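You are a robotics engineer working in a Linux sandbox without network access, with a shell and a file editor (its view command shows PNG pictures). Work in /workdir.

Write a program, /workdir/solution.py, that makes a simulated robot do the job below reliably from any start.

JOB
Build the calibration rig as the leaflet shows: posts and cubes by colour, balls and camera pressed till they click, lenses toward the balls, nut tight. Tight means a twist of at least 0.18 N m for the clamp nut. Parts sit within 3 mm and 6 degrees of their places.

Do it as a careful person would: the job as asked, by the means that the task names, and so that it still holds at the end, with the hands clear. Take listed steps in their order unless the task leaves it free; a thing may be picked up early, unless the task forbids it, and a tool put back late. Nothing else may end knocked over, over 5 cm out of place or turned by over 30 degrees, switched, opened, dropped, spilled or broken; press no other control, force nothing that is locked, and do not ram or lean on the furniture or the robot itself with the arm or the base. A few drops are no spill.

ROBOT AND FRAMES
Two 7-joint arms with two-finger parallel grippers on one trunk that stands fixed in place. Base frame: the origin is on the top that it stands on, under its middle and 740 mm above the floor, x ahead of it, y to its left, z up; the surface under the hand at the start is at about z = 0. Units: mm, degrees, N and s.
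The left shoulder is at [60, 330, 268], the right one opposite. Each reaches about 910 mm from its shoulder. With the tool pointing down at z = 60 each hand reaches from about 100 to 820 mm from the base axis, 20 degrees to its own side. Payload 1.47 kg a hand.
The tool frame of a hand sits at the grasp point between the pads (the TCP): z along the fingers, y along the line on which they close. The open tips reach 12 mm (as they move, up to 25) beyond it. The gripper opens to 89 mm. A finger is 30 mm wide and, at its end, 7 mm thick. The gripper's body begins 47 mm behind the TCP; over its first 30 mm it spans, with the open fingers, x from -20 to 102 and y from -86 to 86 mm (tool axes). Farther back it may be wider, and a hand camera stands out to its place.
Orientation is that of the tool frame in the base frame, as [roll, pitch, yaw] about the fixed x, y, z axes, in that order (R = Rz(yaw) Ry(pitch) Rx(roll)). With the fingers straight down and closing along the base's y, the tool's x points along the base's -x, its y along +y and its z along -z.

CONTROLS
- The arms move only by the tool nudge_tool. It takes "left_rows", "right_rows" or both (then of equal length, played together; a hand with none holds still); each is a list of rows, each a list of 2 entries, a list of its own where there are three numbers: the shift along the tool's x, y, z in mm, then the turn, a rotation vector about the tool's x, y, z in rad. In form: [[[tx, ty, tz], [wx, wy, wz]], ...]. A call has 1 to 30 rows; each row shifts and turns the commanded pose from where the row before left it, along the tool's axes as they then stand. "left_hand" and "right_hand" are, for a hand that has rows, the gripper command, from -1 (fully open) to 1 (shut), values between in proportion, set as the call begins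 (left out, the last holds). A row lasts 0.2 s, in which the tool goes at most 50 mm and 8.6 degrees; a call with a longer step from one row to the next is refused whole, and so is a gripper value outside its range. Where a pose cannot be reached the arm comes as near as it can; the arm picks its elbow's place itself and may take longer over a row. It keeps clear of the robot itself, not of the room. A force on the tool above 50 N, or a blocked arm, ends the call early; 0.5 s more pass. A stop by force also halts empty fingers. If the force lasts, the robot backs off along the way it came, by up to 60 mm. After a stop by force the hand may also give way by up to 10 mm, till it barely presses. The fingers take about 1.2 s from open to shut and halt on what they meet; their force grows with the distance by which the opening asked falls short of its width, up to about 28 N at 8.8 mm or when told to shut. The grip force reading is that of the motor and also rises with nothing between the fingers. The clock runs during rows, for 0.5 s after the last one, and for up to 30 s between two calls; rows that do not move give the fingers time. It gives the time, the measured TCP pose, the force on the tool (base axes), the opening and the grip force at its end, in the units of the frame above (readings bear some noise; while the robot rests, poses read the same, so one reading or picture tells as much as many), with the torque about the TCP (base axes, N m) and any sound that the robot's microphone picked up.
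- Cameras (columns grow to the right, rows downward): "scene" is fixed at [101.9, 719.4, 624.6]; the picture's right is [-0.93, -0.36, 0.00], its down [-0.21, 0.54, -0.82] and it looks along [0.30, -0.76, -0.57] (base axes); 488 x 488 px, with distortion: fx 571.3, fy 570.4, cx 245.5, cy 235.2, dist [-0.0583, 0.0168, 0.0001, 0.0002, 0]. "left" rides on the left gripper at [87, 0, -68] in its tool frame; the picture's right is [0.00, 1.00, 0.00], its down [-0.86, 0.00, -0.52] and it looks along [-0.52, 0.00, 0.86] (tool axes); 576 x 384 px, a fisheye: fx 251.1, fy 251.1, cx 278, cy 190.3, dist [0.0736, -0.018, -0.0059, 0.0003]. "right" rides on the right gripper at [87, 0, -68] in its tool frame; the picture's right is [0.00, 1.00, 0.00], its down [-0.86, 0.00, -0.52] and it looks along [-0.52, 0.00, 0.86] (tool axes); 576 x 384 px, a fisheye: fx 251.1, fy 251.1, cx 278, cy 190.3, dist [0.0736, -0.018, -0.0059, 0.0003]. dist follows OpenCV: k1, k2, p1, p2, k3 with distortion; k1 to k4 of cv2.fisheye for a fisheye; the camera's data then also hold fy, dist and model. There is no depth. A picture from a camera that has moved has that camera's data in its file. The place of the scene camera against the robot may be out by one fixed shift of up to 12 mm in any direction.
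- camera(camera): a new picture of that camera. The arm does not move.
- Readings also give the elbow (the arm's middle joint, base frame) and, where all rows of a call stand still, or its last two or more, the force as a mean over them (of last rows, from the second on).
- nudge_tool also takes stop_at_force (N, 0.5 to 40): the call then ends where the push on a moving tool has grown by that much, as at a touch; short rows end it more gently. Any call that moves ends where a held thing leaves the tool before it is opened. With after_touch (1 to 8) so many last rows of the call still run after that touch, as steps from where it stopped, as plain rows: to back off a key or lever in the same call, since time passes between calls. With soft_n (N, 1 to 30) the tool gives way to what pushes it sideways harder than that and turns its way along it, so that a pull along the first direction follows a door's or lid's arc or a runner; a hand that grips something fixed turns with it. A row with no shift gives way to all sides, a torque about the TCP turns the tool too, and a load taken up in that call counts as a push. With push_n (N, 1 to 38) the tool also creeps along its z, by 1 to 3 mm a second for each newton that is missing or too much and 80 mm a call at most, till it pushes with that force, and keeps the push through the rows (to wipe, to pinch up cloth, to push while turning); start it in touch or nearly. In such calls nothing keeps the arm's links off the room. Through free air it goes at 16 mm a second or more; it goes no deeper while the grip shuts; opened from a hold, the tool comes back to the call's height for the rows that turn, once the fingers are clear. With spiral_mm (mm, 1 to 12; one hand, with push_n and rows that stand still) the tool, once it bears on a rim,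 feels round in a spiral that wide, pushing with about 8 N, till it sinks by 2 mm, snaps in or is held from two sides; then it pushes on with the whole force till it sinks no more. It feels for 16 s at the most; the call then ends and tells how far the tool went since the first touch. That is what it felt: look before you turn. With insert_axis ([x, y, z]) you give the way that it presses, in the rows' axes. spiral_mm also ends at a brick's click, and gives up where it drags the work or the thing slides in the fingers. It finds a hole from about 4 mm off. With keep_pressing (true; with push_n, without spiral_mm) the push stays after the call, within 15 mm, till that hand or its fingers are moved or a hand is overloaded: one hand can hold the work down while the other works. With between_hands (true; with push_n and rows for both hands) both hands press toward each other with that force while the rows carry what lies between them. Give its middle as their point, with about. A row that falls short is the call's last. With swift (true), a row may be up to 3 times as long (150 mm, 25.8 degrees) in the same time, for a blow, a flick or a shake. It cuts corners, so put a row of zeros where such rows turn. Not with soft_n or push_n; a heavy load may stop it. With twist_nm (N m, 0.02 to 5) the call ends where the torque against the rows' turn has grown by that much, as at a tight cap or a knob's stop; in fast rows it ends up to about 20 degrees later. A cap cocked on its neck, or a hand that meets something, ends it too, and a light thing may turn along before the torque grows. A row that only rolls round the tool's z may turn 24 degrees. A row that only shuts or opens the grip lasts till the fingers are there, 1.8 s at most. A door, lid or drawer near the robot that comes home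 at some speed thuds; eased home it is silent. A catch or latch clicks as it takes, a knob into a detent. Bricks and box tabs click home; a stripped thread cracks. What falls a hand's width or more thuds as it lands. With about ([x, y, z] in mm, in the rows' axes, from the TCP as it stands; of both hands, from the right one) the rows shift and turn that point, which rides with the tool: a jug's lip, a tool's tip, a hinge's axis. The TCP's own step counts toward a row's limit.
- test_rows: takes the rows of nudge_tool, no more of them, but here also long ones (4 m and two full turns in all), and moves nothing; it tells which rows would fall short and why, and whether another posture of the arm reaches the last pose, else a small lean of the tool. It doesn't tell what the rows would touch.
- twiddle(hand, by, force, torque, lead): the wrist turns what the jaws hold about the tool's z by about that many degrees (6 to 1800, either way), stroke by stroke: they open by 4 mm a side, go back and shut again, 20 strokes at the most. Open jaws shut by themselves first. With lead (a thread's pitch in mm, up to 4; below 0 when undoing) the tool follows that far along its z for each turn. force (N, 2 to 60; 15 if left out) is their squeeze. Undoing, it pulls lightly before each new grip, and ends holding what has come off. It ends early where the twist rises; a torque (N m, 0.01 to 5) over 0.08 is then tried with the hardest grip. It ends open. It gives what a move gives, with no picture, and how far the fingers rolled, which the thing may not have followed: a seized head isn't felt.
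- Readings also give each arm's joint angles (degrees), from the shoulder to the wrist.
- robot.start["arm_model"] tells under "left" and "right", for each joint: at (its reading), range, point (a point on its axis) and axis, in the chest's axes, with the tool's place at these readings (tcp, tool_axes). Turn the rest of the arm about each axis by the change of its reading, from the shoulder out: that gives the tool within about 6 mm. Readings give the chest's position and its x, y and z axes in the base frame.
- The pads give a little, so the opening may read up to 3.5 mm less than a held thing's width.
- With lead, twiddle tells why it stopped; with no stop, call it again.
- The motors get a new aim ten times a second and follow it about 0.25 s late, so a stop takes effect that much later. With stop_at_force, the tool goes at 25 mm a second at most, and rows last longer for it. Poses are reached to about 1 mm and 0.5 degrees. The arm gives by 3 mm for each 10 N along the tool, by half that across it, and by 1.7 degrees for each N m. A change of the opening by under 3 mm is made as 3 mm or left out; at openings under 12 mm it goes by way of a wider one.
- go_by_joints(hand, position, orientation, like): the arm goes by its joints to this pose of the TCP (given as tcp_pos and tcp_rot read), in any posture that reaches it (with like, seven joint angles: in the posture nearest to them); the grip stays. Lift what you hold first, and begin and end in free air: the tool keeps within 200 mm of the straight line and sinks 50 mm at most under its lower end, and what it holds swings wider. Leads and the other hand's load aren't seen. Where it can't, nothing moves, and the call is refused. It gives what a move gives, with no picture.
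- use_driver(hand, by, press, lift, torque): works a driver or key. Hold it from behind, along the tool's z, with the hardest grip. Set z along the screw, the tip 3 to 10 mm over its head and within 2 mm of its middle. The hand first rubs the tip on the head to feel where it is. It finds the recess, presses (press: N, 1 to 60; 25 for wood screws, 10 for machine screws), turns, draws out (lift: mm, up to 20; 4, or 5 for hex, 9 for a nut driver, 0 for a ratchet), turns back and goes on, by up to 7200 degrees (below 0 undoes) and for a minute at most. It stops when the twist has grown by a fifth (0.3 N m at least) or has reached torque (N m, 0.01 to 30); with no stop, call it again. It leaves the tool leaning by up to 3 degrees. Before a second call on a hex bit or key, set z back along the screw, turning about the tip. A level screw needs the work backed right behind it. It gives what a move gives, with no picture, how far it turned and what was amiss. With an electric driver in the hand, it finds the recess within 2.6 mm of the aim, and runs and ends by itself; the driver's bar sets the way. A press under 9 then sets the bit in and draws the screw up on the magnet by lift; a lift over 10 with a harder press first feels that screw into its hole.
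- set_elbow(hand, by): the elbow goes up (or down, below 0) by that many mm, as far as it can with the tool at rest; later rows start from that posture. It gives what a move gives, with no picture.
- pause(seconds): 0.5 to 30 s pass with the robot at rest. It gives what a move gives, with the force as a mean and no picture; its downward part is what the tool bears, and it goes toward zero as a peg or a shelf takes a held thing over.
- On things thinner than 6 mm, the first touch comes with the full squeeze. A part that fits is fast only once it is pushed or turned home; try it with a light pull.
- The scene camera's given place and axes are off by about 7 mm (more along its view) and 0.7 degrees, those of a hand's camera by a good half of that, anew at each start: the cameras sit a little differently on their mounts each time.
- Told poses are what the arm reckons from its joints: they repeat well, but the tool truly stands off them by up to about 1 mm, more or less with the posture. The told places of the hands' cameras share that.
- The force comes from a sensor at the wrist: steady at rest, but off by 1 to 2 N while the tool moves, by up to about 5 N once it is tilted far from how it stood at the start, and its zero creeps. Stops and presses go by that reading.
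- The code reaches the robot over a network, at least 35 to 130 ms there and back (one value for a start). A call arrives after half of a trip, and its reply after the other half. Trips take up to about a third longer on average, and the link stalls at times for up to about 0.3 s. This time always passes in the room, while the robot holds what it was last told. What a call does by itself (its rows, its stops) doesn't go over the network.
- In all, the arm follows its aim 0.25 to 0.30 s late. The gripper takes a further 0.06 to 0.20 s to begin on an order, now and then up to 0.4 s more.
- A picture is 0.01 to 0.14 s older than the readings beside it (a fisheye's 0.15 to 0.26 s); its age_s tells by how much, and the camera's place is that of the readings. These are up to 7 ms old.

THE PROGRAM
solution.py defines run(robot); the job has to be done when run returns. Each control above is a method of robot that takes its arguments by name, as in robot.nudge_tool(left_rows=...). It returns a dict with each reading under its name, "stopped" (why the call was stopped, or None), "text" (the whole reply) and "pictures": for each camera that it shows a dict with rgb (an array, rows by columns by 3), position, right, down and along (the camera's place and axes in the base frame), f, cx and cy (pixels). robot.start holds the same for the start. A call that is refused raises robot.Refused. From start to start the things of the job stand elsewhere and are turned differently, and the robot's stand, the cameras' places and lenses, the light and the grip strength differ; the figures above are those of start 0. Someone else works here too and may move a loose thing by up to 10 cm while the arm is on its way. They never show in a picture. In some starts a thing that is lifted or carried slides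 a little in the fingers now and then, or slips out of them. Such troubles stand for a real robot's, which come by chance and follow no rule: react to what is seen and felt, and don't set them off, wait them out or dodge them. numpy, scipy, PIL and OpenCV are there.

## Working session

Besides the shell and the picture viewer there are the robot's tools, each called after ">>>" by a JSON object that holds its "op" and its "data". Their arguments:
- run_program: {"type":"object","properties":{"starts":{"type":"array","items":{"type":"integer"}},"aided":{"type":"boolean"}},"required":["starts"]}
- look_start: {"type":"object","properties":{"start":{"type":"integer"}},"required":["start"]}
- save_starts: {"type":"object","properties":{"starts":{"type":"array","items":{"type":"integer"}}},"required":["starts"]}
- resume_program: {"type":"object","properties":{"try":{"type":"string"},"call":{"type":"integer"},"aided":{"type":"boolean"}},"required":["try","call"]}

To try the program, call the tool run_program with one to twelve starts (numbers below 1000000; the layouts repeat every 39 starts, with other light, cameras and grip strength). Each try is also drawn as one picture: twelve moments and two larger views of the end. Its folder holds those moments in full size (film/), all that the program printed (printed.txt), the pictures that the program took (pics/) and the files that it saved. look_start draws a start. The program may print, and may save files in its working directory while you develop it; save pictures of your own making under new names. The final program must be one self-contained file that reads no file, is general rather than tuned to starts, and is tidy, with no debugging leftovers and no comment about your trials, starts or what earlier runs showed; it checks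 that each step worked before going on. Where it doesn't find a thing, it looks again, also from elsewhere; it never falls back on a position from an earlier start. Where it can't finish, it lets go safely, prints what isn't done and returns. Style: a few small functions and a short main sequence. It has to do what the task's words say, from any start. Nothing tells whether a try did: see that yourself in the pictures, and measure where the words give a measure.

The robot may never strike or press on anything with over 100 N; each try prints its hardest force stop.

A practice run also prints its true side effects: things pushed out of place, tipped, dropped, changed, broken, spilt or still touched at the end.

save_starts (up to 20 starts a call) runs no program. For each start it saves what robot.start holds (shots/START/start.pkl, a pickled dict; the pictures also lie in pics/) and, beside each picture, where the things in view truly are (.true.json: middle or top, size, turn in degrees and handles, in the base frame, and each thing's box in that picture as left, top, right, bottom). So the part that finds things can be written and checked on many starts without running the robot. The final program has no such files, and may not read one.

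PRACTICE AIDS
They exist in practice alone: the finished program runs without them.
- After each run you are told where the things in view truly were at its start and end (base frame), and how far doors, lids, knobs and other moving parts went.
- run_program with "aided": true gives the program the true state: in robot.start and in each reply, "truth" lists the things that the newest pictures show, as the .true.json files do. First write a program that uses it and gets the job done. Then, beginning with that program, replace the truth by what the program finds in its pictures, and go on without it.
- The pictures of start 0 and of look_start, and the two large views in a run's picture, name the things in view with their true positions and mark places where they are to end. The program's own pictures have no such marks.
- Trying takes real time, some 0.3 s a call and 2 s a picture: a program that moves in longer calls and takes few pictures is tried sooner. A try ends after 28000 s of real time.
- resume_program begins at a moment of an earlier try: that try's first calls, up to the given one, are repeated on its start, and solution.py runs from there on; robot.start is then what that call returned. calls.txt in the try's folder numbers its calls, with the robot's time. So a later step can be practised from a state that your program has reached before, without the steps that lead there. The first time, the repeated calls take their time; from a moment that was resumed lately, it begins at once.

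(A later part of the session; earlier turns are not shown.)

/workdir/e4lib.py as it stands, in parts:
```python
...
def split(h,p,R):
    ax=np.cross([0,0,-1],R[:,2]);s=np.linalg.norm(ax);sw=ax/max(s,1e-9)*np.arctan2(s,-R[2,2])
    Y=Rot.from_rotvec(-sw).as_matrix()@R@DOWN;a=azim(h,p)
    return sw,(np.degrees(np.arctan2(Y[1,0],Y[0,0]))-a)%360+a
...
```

View /tmp/zoom_045.png

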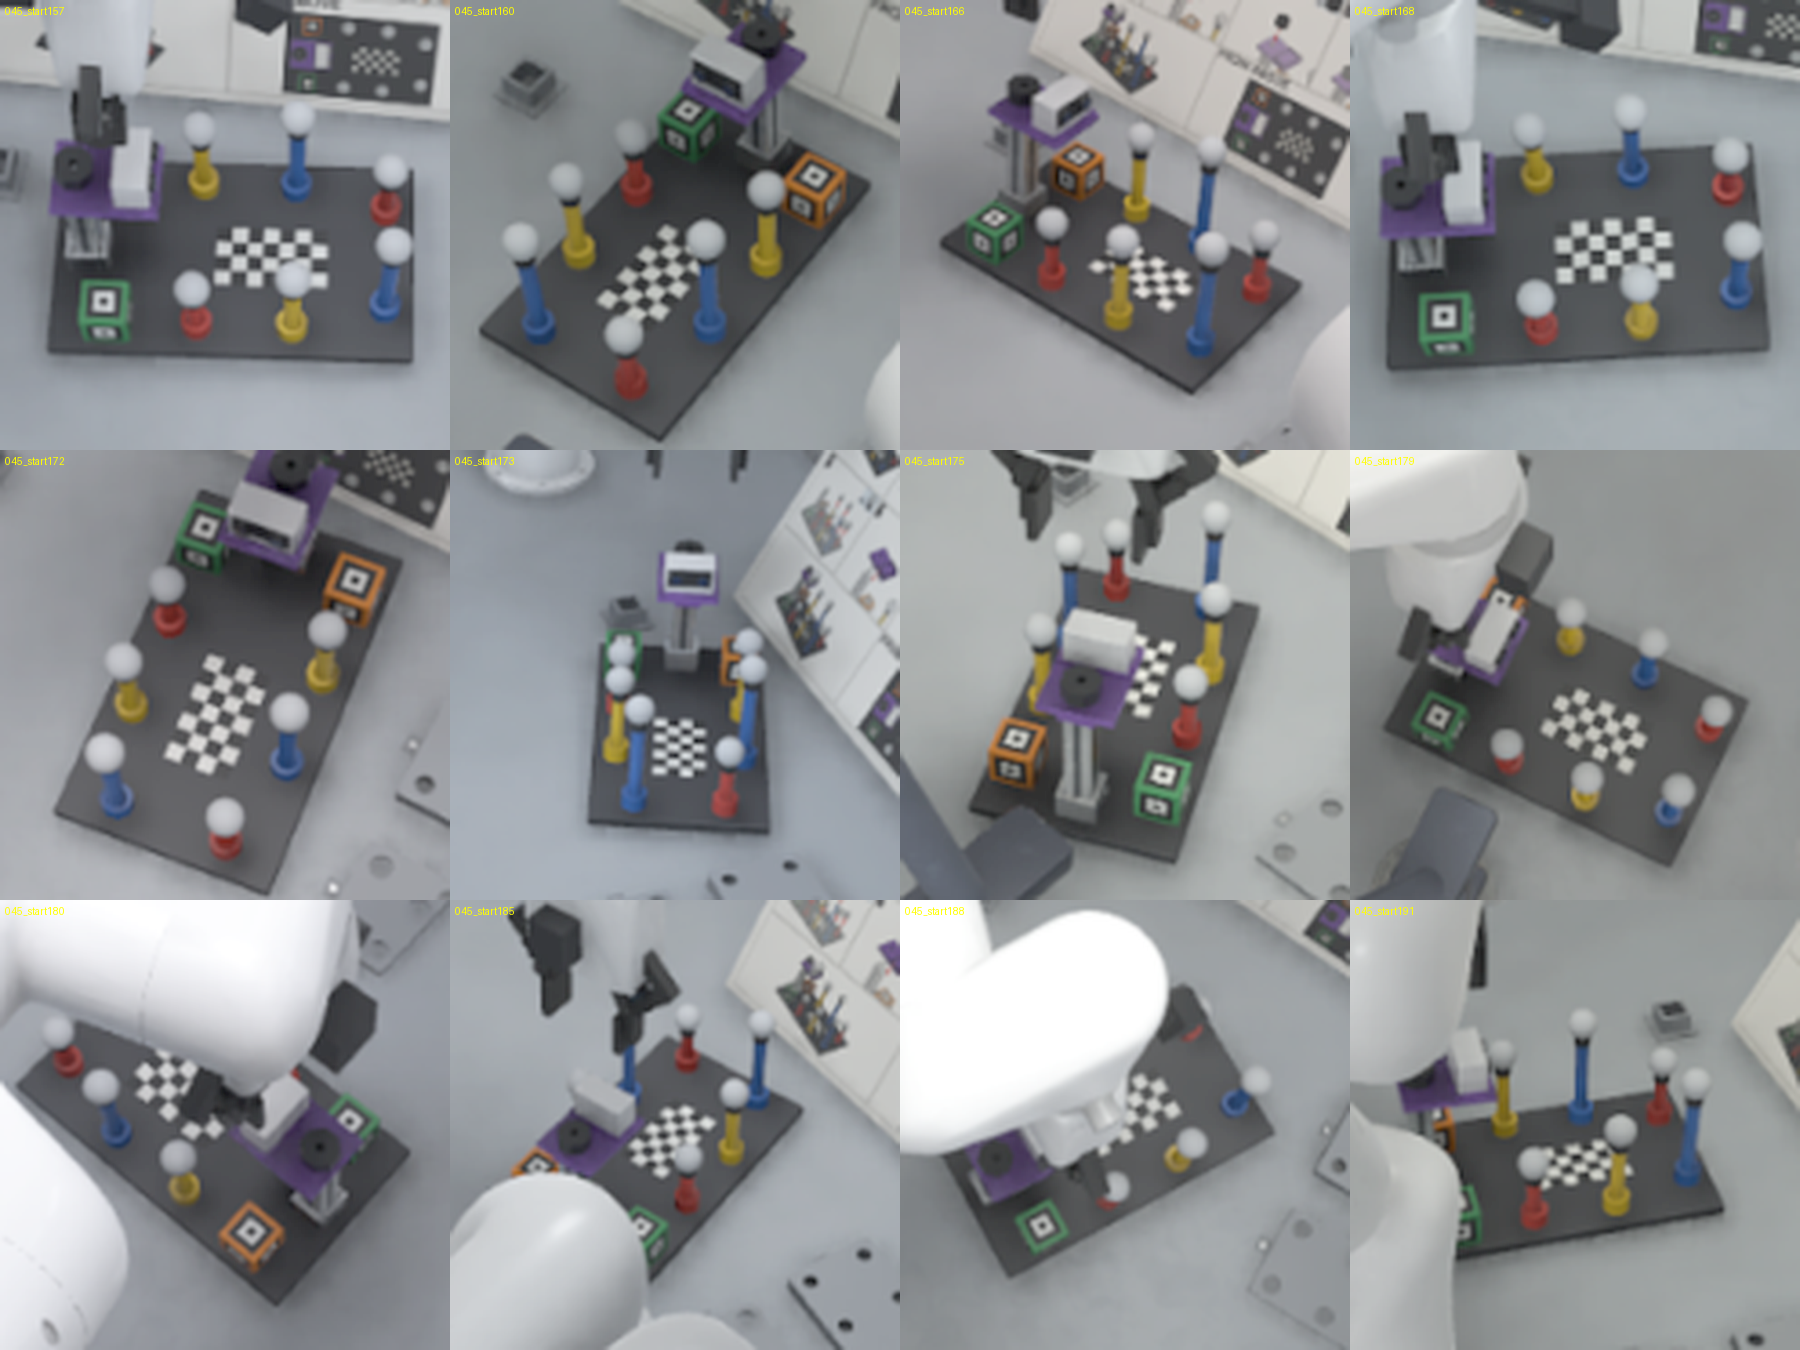

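```bash
cd /workdir && head -5 runs/045_start166/calls.txt | cut -c1-300; for d in runs/045_*; do echo $d $(wc -l < $d/calls.txt) $(grep -ci click $d/calls.txt) $(tail -1 $d/calls.txt | cut -c1-60) $(ls $d/pics/*.png | wc -l); done; cat src/f_job.py
```

```text
1 3.4 s nudge_tool
2 7.2 s nudge_tool
3 10.6 s nudge_tool
4 11.9 s go_by_joints
5 15.1 s nudge_tool
runs/045_start157 1304 0 1304 2604.7 s nudge_tool 178
runs/045_start160 1800 0 1800 3226.3 s nudge_tool 236
runs/045_start166 2164 0 2164 3991.2 s nudge_tool 292
runs/045_start168 1079 0 1079 2056.9 s nudge_tool 138
runs/045_start172 1290 0 1290 2337.5 s nudge_tool 172
runs/045_start173 1218 0 1218 2429.6 s nudge_tool 158
runs/045_start175 1191 0 1191 2043.0 s nudge_tool 144
runs/045_start179 919 0 919 1696.8 s nudge_tool 118
runs/045_start180 855 0 855 1518.7 s nudge_tool 109
runs/045_start185 1260 0 1260 2248.8 s nudge_tool 171
runs/045_start188 1173 0 1173 2057.9 s nudge_tool 133
runs/045_start191 879 0 879 1501.1 s nudge_tool 113


# ---------------------------------------------------------------- building

# Offsets at which a part feels for its seat, across and along the line on which the fingers close.
PROBES = sorted(((1.8 * i + 0.9 * (j % 2), 1.5 * j) for i in range(-4, 5) for j in range(-2, 3)),
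                key=lambda offset: np.hypot(offset[0] / 2, offset[1]))[:25]


def choose_plan(arms, bench, kind, seat):
    return plan_move(kind, bench.loose[kind][0], bench.base @ seat, bench.without_next(kind), [arms.hand, OTHER[arms.hand]])


def pick(arms, bench, kind, plan, views):
    """Takes the part after a last look from just above it."""
    shape, grasp = kind.shape, plan.source @ plan.grip
    opening = plan.width + (PLAY if headroom(grasp, plan.width, PLAY, bench.without_next(kind), SNUG) >= 0 else LEAST_PLAY)
    change_to(arms, bench, plan.hand)
    arms.set_opening(opening)
    arms.reach_one([raised(grasp, height) for height in (45, 36, 28)], bench.heights())
    view = arms.view(shaded=True)
    source = fit(shape, plan.source, [view] + [other for other in views if other.camera is view.camera], (1, 1, 0.5, 0, 0, 2))
    if match(shape, source, [view], 1.5) < 0.05 and view.shows(carry(source, shape.points)).mean() > 0.7 and not bench.failed:
        raise Setback("it has moved")
    grasp = source @ plan.grip
    arms.move(raised(grasp, min(arms.above(grasp), 36)))
    arms.move(grasp, stop_at_force=7)
    if arms.above(grasp) > 3:
        arms.let_go(opening)
        raise Setback("something is in the fingers' way")
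    arms.settle(grasp)
    arms.set_opening(0)
    if plan.seated and arms.read("width") > 8 and not -3.5 < arms.read("width") - plan.width < 2:
        arms.let_go(opening)
        raise Setback("the fingers didn't close on it squarely")
    del bench.loose[kind][0]
    if arms.read("width") <= 8:
        arms.let_go(opening)
        raise Lost("the fingers closed on nothing", source[:3, 3])
    arms.load, arms.least_width = carry(np.linalg.inv(plan.grip), shape.points[::8]), 0.55 * arms.read("width")
    arms.move(raised(arms.tool(), 30), step=8)


def shove(arms, bench, kind):
    """Pushes the next loose part out of a tight spot with the shut fingers, if there is room for a stroke."""
    cost, hand, stroke = plan_shove(kind, bench.loose[kind][0], bench.without_next(kind), [arms.hand, OTHER[arms.hand]])
    if np.isfinite(cost):
        change_to(arms, bench, hand)
        arms.set_opening(0)
        bench.failed += list(stroke[:2])
        arms.travel(stroke[0], bench.heights())
        halted = arms.move(stroke[1], stop_at_force=5) or all(arms.move(stroke[2], stop_at_force=5) for _ in range(6))
        if not halted:
            del bench.failed[:-2]
        arms.move(arms.tool() @ pose(z=-25), step=15)
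        del bench.loose[kind][0]
        raise Lost("it was pushed out of a tight spot", arms.tool()[:3, 3])


def check_grip(arms, kind, plan, view):
    """Corrects the plan's grip by where the part shows between the fingers, where it may have shifted, swung or sagged.

    Returns how well it matches there.
    """
    shape, tool = kind.shape, arms.tool()
    jaw, leeway = tool[:3, 1], np.repeat([0.4, 15 / shape.radius], 3)
    held = fit(shape, tool @ np.linalg.inv(plan.grip), [view], leeway)
    pivot = min(carry(held, kind.holds), key=lambda hold: norm(hold - carry(tool, [12 * UP])[0]))
    sideways = unit(np.cross(jaw, view.eye() - pivot))
    slips = ([0], [0]) if kind is BALL else (range(-20, 21), [0, *range(8, 30, 4)])
    shifts, swings, sags = np.array(list(product(np.arange(-8, 8.1, 0.5), *slips))).T
    steps = np.hstack([np.outer(shifts, sideways) - np.outer(sags, UP), np.outer(swings, jaw)])
    slid = pose(*pivot) @ motion(steps) @ pose(*-pivot) @ held
    doubt = 0.02 * abs(shifts) + 0.05 * abs(swings) ** 0.5 + (0.3 if kind.symmetry == ROUND else 0.04) * (sags > 0)
    held = fit(shape, slid[np.argmax(sum(score(shape, slid, [view], slack) for slack in (0.5, 1)) - doubt)], [view], leeway)
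    plan.grip, agreement = np.linalg.inv(held) @ tool, match(shape, held, [view], 0.5)
    view.cover(shape.solids, held)
    return agreement


def aim(bench, kind, seat, view):
    """The seat's pose, corrected by the sight of the built part that bears it."""
    bearers = [(other, bench.base @ other.seats[index]) for other, index in bench.built
               if (other is BRACKET if kind is CAMERA else norm((other.seats[index] - seat)[:2, 3]) < 1 and kind is not NUT)]
    for other, frame in bearers[:1]:
        seen = fit(other.shape, frame, [view], (0.15, 0.15, 0.05, 0.1, 0.1, 0.4))
        return seen @ np.linalg.inv(frame) @ bench.base @ seat
    return bench.base @ seat


def probe(arms, kind, goal):
    """Touches down at the goal and round it, for seats that sway; returns the goal at which the part sinks in, or None."""
    jaw, before, sunk = goal[:3, 1] * (1, 1, 0), goal, max(kind.depth - 2.4, 2.3)
    clear, close = pose(z=kind.depth + 6), pose(z=kind.depth + 3)
    for sideways, along in np.multiply(PROBES, 0.6 if kind is NUT else 1):
        spot = pose(*(sideways * np.cross(jaw, UP) + along * jaw)) @ goal
        arms.move(clear @ before, clear @ spot, close @ spot, step=6)
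        arms.move(pose(z=sunk - 2.6) @ spot, step=0.7, stop_at_force=2 if kind is BALL else 4)
        if arms.clicked or arms.above(goal) < sunk:
            return spot
        before = spot


def sink_in(arms, kind, goal):
    """Lowers the part, feeling round if it meets a rim; True if it sinks to the goal."""
    arms.move(pose(z=-3) @ goal, step=2.5, stop_at_force=4)
    for highest in (np.inf, kind.depth - 2):
        if 3.5 < arms.above(goal) < highest:
            arms.nudge([STILL] * 2, push_n=10, spiral_mm=5, insert_axis=(-arms.tool()[2, :3]).tolist())
    return -6 < arms.above(goal) <= 3.5


def press(arms, goal):
    """Pushes toward the goal and beyond in small steps, up to a click or a firm force."""
    for _ in range(25):
        if arms.clicked or arms.read("contact_force")[2] > 40 or arms.above(goal) < -3.5:
            break
        arms.move(pose(z=arms.above(goal) - 2.4) @ goal, step=1.3)


def press_on_top(arms, kind, frame):
    """Presses a part that has been let go with the tips of the shut fingers."""
    arms.set_opening(0)
    tips = carry(arms.tool(), fingers(0)[0].corners * (1, 0, 1))
    tip = tips[tips[:, 2] < tips[:, 2].min() + 1].mean(0)
    goal = pose(*frame[:3, 3] + kind.shape.corners[:, 2].max() * UP - tip) @ arms.tool()
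    arms.move(pose(z=12) @ goal)
    arms.move(pose(z=-2) @ goal, step=1.5, stop_at_force=3)
    press(arms, goal)
    arms.move(pose(z=35) @ goal, step=15)


def withdraw(arms, kind, goal):
    """Lifts the part off its seat bit by bit. If it clicks as the load eases, sets it back down and returns True."""
    for _ in range((kind.depth + 30) // 5):
        arms.move(pose(z=6) @ arms.tool(), step=3.5)
        if arms.clicked:
            arms.move(pose(z=-arms.above(goal)) @ arms.tool(), step=1.5, stop_at_force=4)
            return True
    return False


def screw_home(arms):
    """Turns the nut down till it is tight; where it binds within its first turns, turns it back and tries anew."""
    arms.load, turned = None, 0
    for _ in range(8):
        stopped = arms.call("twiddle", hand=arms.hand, by=1800, lead=1, torque=0.25)
        turned += arms.state.get("fingers rolled", 0)
        if stopped and "torque" in stopped and turned > 4 * 360:
            return
        if stopped:
            arms.call("twiddle", hand=arms.hand, by=-180)
    raise Setback("the nut didn't come tight")


def insert(arms, kind, goal):
    """Puts the part into its seat by feel, and presses or screws it home; True if it went in."""
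    arms.clicked = False
    arms.settle(pose(z=kind.depth + 6) @ goal)
    if not kind.finish:
        return sink_in(arms, kind, goal)
    spot = probe(arms, kind, goal)
    if spot is not None and kind.finish == "click":
        press(arms, spot)
    elif spot is not None:
        screw_home(arms)
    return spot is not None


def deliver(arms, bench, kind, plan, seat):
    """Carries the held part to its seat and puts it in; False if it is to be laid down and gripped anew."""
    lift = pose(z=kind.depth + 30)
    for look in range(3):
        heights = bench.heights()
        hover = arms.reach_one(lift @ placings(kind, plan, (bench.base @ seat)[None], heights), heights)
        turned = np.linalg.inv(lift @ bench.base) @ hover @ np.linalg.inv(plan.grip)
        view = arms.view(shaded=True)
        askew = check_grip(arms, kind, plan, view) < 0.2 and kind is not BALL and not bench.misses
        if askew or kind is NUT and not coaxial(plan.grip):
            bench.misses += askew
            break
        if look == 0:
            locate_base(arms, bench, [view])
        goal = aim(bench, kind, turned, view) @ plan.grip
        if norm((arms.tool() - lift @ goal)[:3, 3]) < 6 and angle(arms.tool()[:3, 2], goal[:3, 2]) < 4:
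            if insert(arms, kind, goal) and (arms.clicked or kind.finish != "click" or bench.misses):
                return True
            bench.misses += 1
            return withdraw(arms, kind, goal)
    return False


def lay_down(arms, bench, kind, plan):
    """Sets the held part down as planned or on a bare place, or else where it was."""
    heights, part = bench.heights(), np.linalg.inv(plan.grip)
    choices = [plan.target[None]] * (not plan.seated) + rest_frames(kind, arms.tool() @ part, heights) + [plan.source[None]]
    with suppress(Setback):
        arms.reach_one(pose(z=30) @ np.concatenate([placings(kind, plan, frames, heights) for frames in choices]), heights)
    arms.move(pose(z=-2 - lowest(kind.shape, arms.tool() @ part)) @ arms.tool(), step=2.5, stop_at_force=3)
    bench.loose[kind].insert(0, levelled(kind, arms.tool() @ part))
    bench.upset.add(kind)
    arms.let_go(plan.width + PLAY)


def is_seated(kind, frame, views):
    seen = fit(kind.shape, frame, views, (0.5, 0.5, 0.5, 1, 1, 1), reach=4)
    return match(kind.shape, seen, views) > SURE and norm(kind.shape.centre(seen) - kind.shape.centre(frame)) < 4


def confirm(arms, bench, kind, seat):
    """Makes sure that the part shows in its seat, from where the hand is or else from two sides."""
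    if not is_seated(kind, bench.base @ seat, [arms.view(shaded=True)]):
        centre = kind.shape.centre(bench.base @ seat)
        views = look_at(arms, bench, centre, 160, 2)
        locate_base(arms, bench, views)
        if not is_seated(kind, bench.base @ seat, views):
            raise Lost("it didn't stay in its seat", centre)


def put_in(arms, bench, kind, plan, seat):
    """Seats the held part and returns True, or lays it down."""
    try:
        if plan.seated and deliver(arms, bench, kind, plan, seat):
            arms.let_go(plan.width + PLAY)
            if kind.finish == "click" and not arms.clicked:
                press_on_top(arms, kind, bench.base @ seat)
                if arms.clicks <= sum(other.finish == "click" for other, _ in bench.built):
                    raise Lost("it didn't click", (bench.base @ seat)[:3, 3])
            if not arms.clicked:
                confirm(arms, bench, kind, seat)
            return True
    finally:
        if arms.load is not None:
            lay_down(arms, bench, kind, plan)


def move_part(arms, bench, kind, seat):
    """Fetches a part and seats it, or lays it down for a better grip; True once it is seated."""
    plan = choose_plan(arms, bench, kind, seat)
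    change_to(arms, bench, plan.hand if np.isfinite(plan.cost) else nearer_hand(plan.source[:3, 3]))
    views = inspect(arms, bench, kind)
    plan = choose_plan(arms, bench, kind, seat)
    if not np.isfinite(plan.cost) or sum(norm((tool - plan.source @ plan.grip)[:3, 3]) < 35 for tool in bench.failed) > 2:
        shove(arms, bench, kind)
    if not np.isfinite(plan.cost):
        bench.loose[kind].append(bench.loose[kind].pop(0))
        raise Setback("no grip reaches it")
    with bench.trying(plan.source @ plan.grip):
        pick(arms, bench, kind, plan, views)
    with bench.trying(plan.target @ plan.grip):
        return put_in(arms, bench, kind, plan, seat)


def install(arms, bench, kind, index, attempts):
    """Tries to fill one seat, anew after each setback. A part that gave trouble in an earlier round is looked for afresh."""
    lost_at = bench.loose[kind].pop(0)[:3, 3] if attempts[0] and bench.loose[kind] else None
    for attempt in attempts:
        place, lost_at = lost_at, None
        try:
            if place is not None or not bench.loose[kind]:
                look_for(arms, bench, kind, place, attempt)
            if bench.loose[kind] and move_part(arms, bench, kind, kind.seats[index]):
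                return bench.mark_built(kind, index)
        except Lost as lost:
            print(f"{kind.name}: {lost}")
            lost_at = lost.place
        except Setback as setback:
            print(f"{kind.name}: {setback}")
    bench.loose[kind] = bench.loose[kind][1:] + bench.loose[kind][:1]


def build_step(arms, bench, kinds):
    """Fills all seats of one step of the leaflet; those that give trouble are taken up again after the others."""
    for attempts in (range(5), range(5, 10), range(10, 15)):
        for kind in kinds:
            for index in bench.missing(kind):
                install(arms, bench, kind, index, attempts)
    if any(bench.missing(kind) for kind in kinds):
        raise Setback("a part didn't go in")


def run(robot):
    arms, bench = Arms(robot), Bench()
    try:
        first_survey(arms, bench)
        for kinds in STEPS:
            build_step(arms, bench, kinds)
        print("Done: the rig is built.")
    except Setback as setback:
        print(f"Not done ({setback}):", ", ".join(kind.name for kind in ORDER if bench.missing(kind)))
    arms.rise_to(260)
```

```bash
cd /workdir && cat > /tmp/ov.py <<'EOF'
import glob,os,sys,json,numpy as np
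from PIL import Image,ImageDraw
num=lambda p:int(os.path.basename(p).split('_')[0])
S=Image.new('RGB',(4*420,3*420))
for r,s in enumerate((180,185,188)):
    fs=sorted(glob.glob(f'runs/045_start{s}/film/*'))[-5:-1]
    u,v={180:(305,185),185:(325,195),188:(360,210)}[s]
    for c,f in enumerate(fs):
        im=Image.open(f).convert('RGB').crop((u-70,v-70,u+70,v+70)).resize((420,420),Image.LANCZOS)
        im=Image.fromarray((255*(np.asarray(im)/255)**0.65).astype('uint8'));ImageDraw.Draw(im).text((5,5),f'{s} '+os.path.basename(f),fill='red');S.paste(im,(c*420,r*420))
S.save('/tmp/ov.png')
EOF
python /tmp/ov.py; ls runs/045_start166/pics | grep png | sed -n '1p;100p;150p;200p;250p;$p'; ls runs/045_start166/film
```

```text
000_left.png
1548_right.png
1859_left.png
2203_left.png
576_left.png
994_left.png
00_0s.png
01_76s.png
02_193s.png
03_378s.png
04_717s.png
05_981s.png
06_1342s.png
07_1833s.png
08_2507s.png
09_2928s.png
10_3427s.png
11_3991s.png
```

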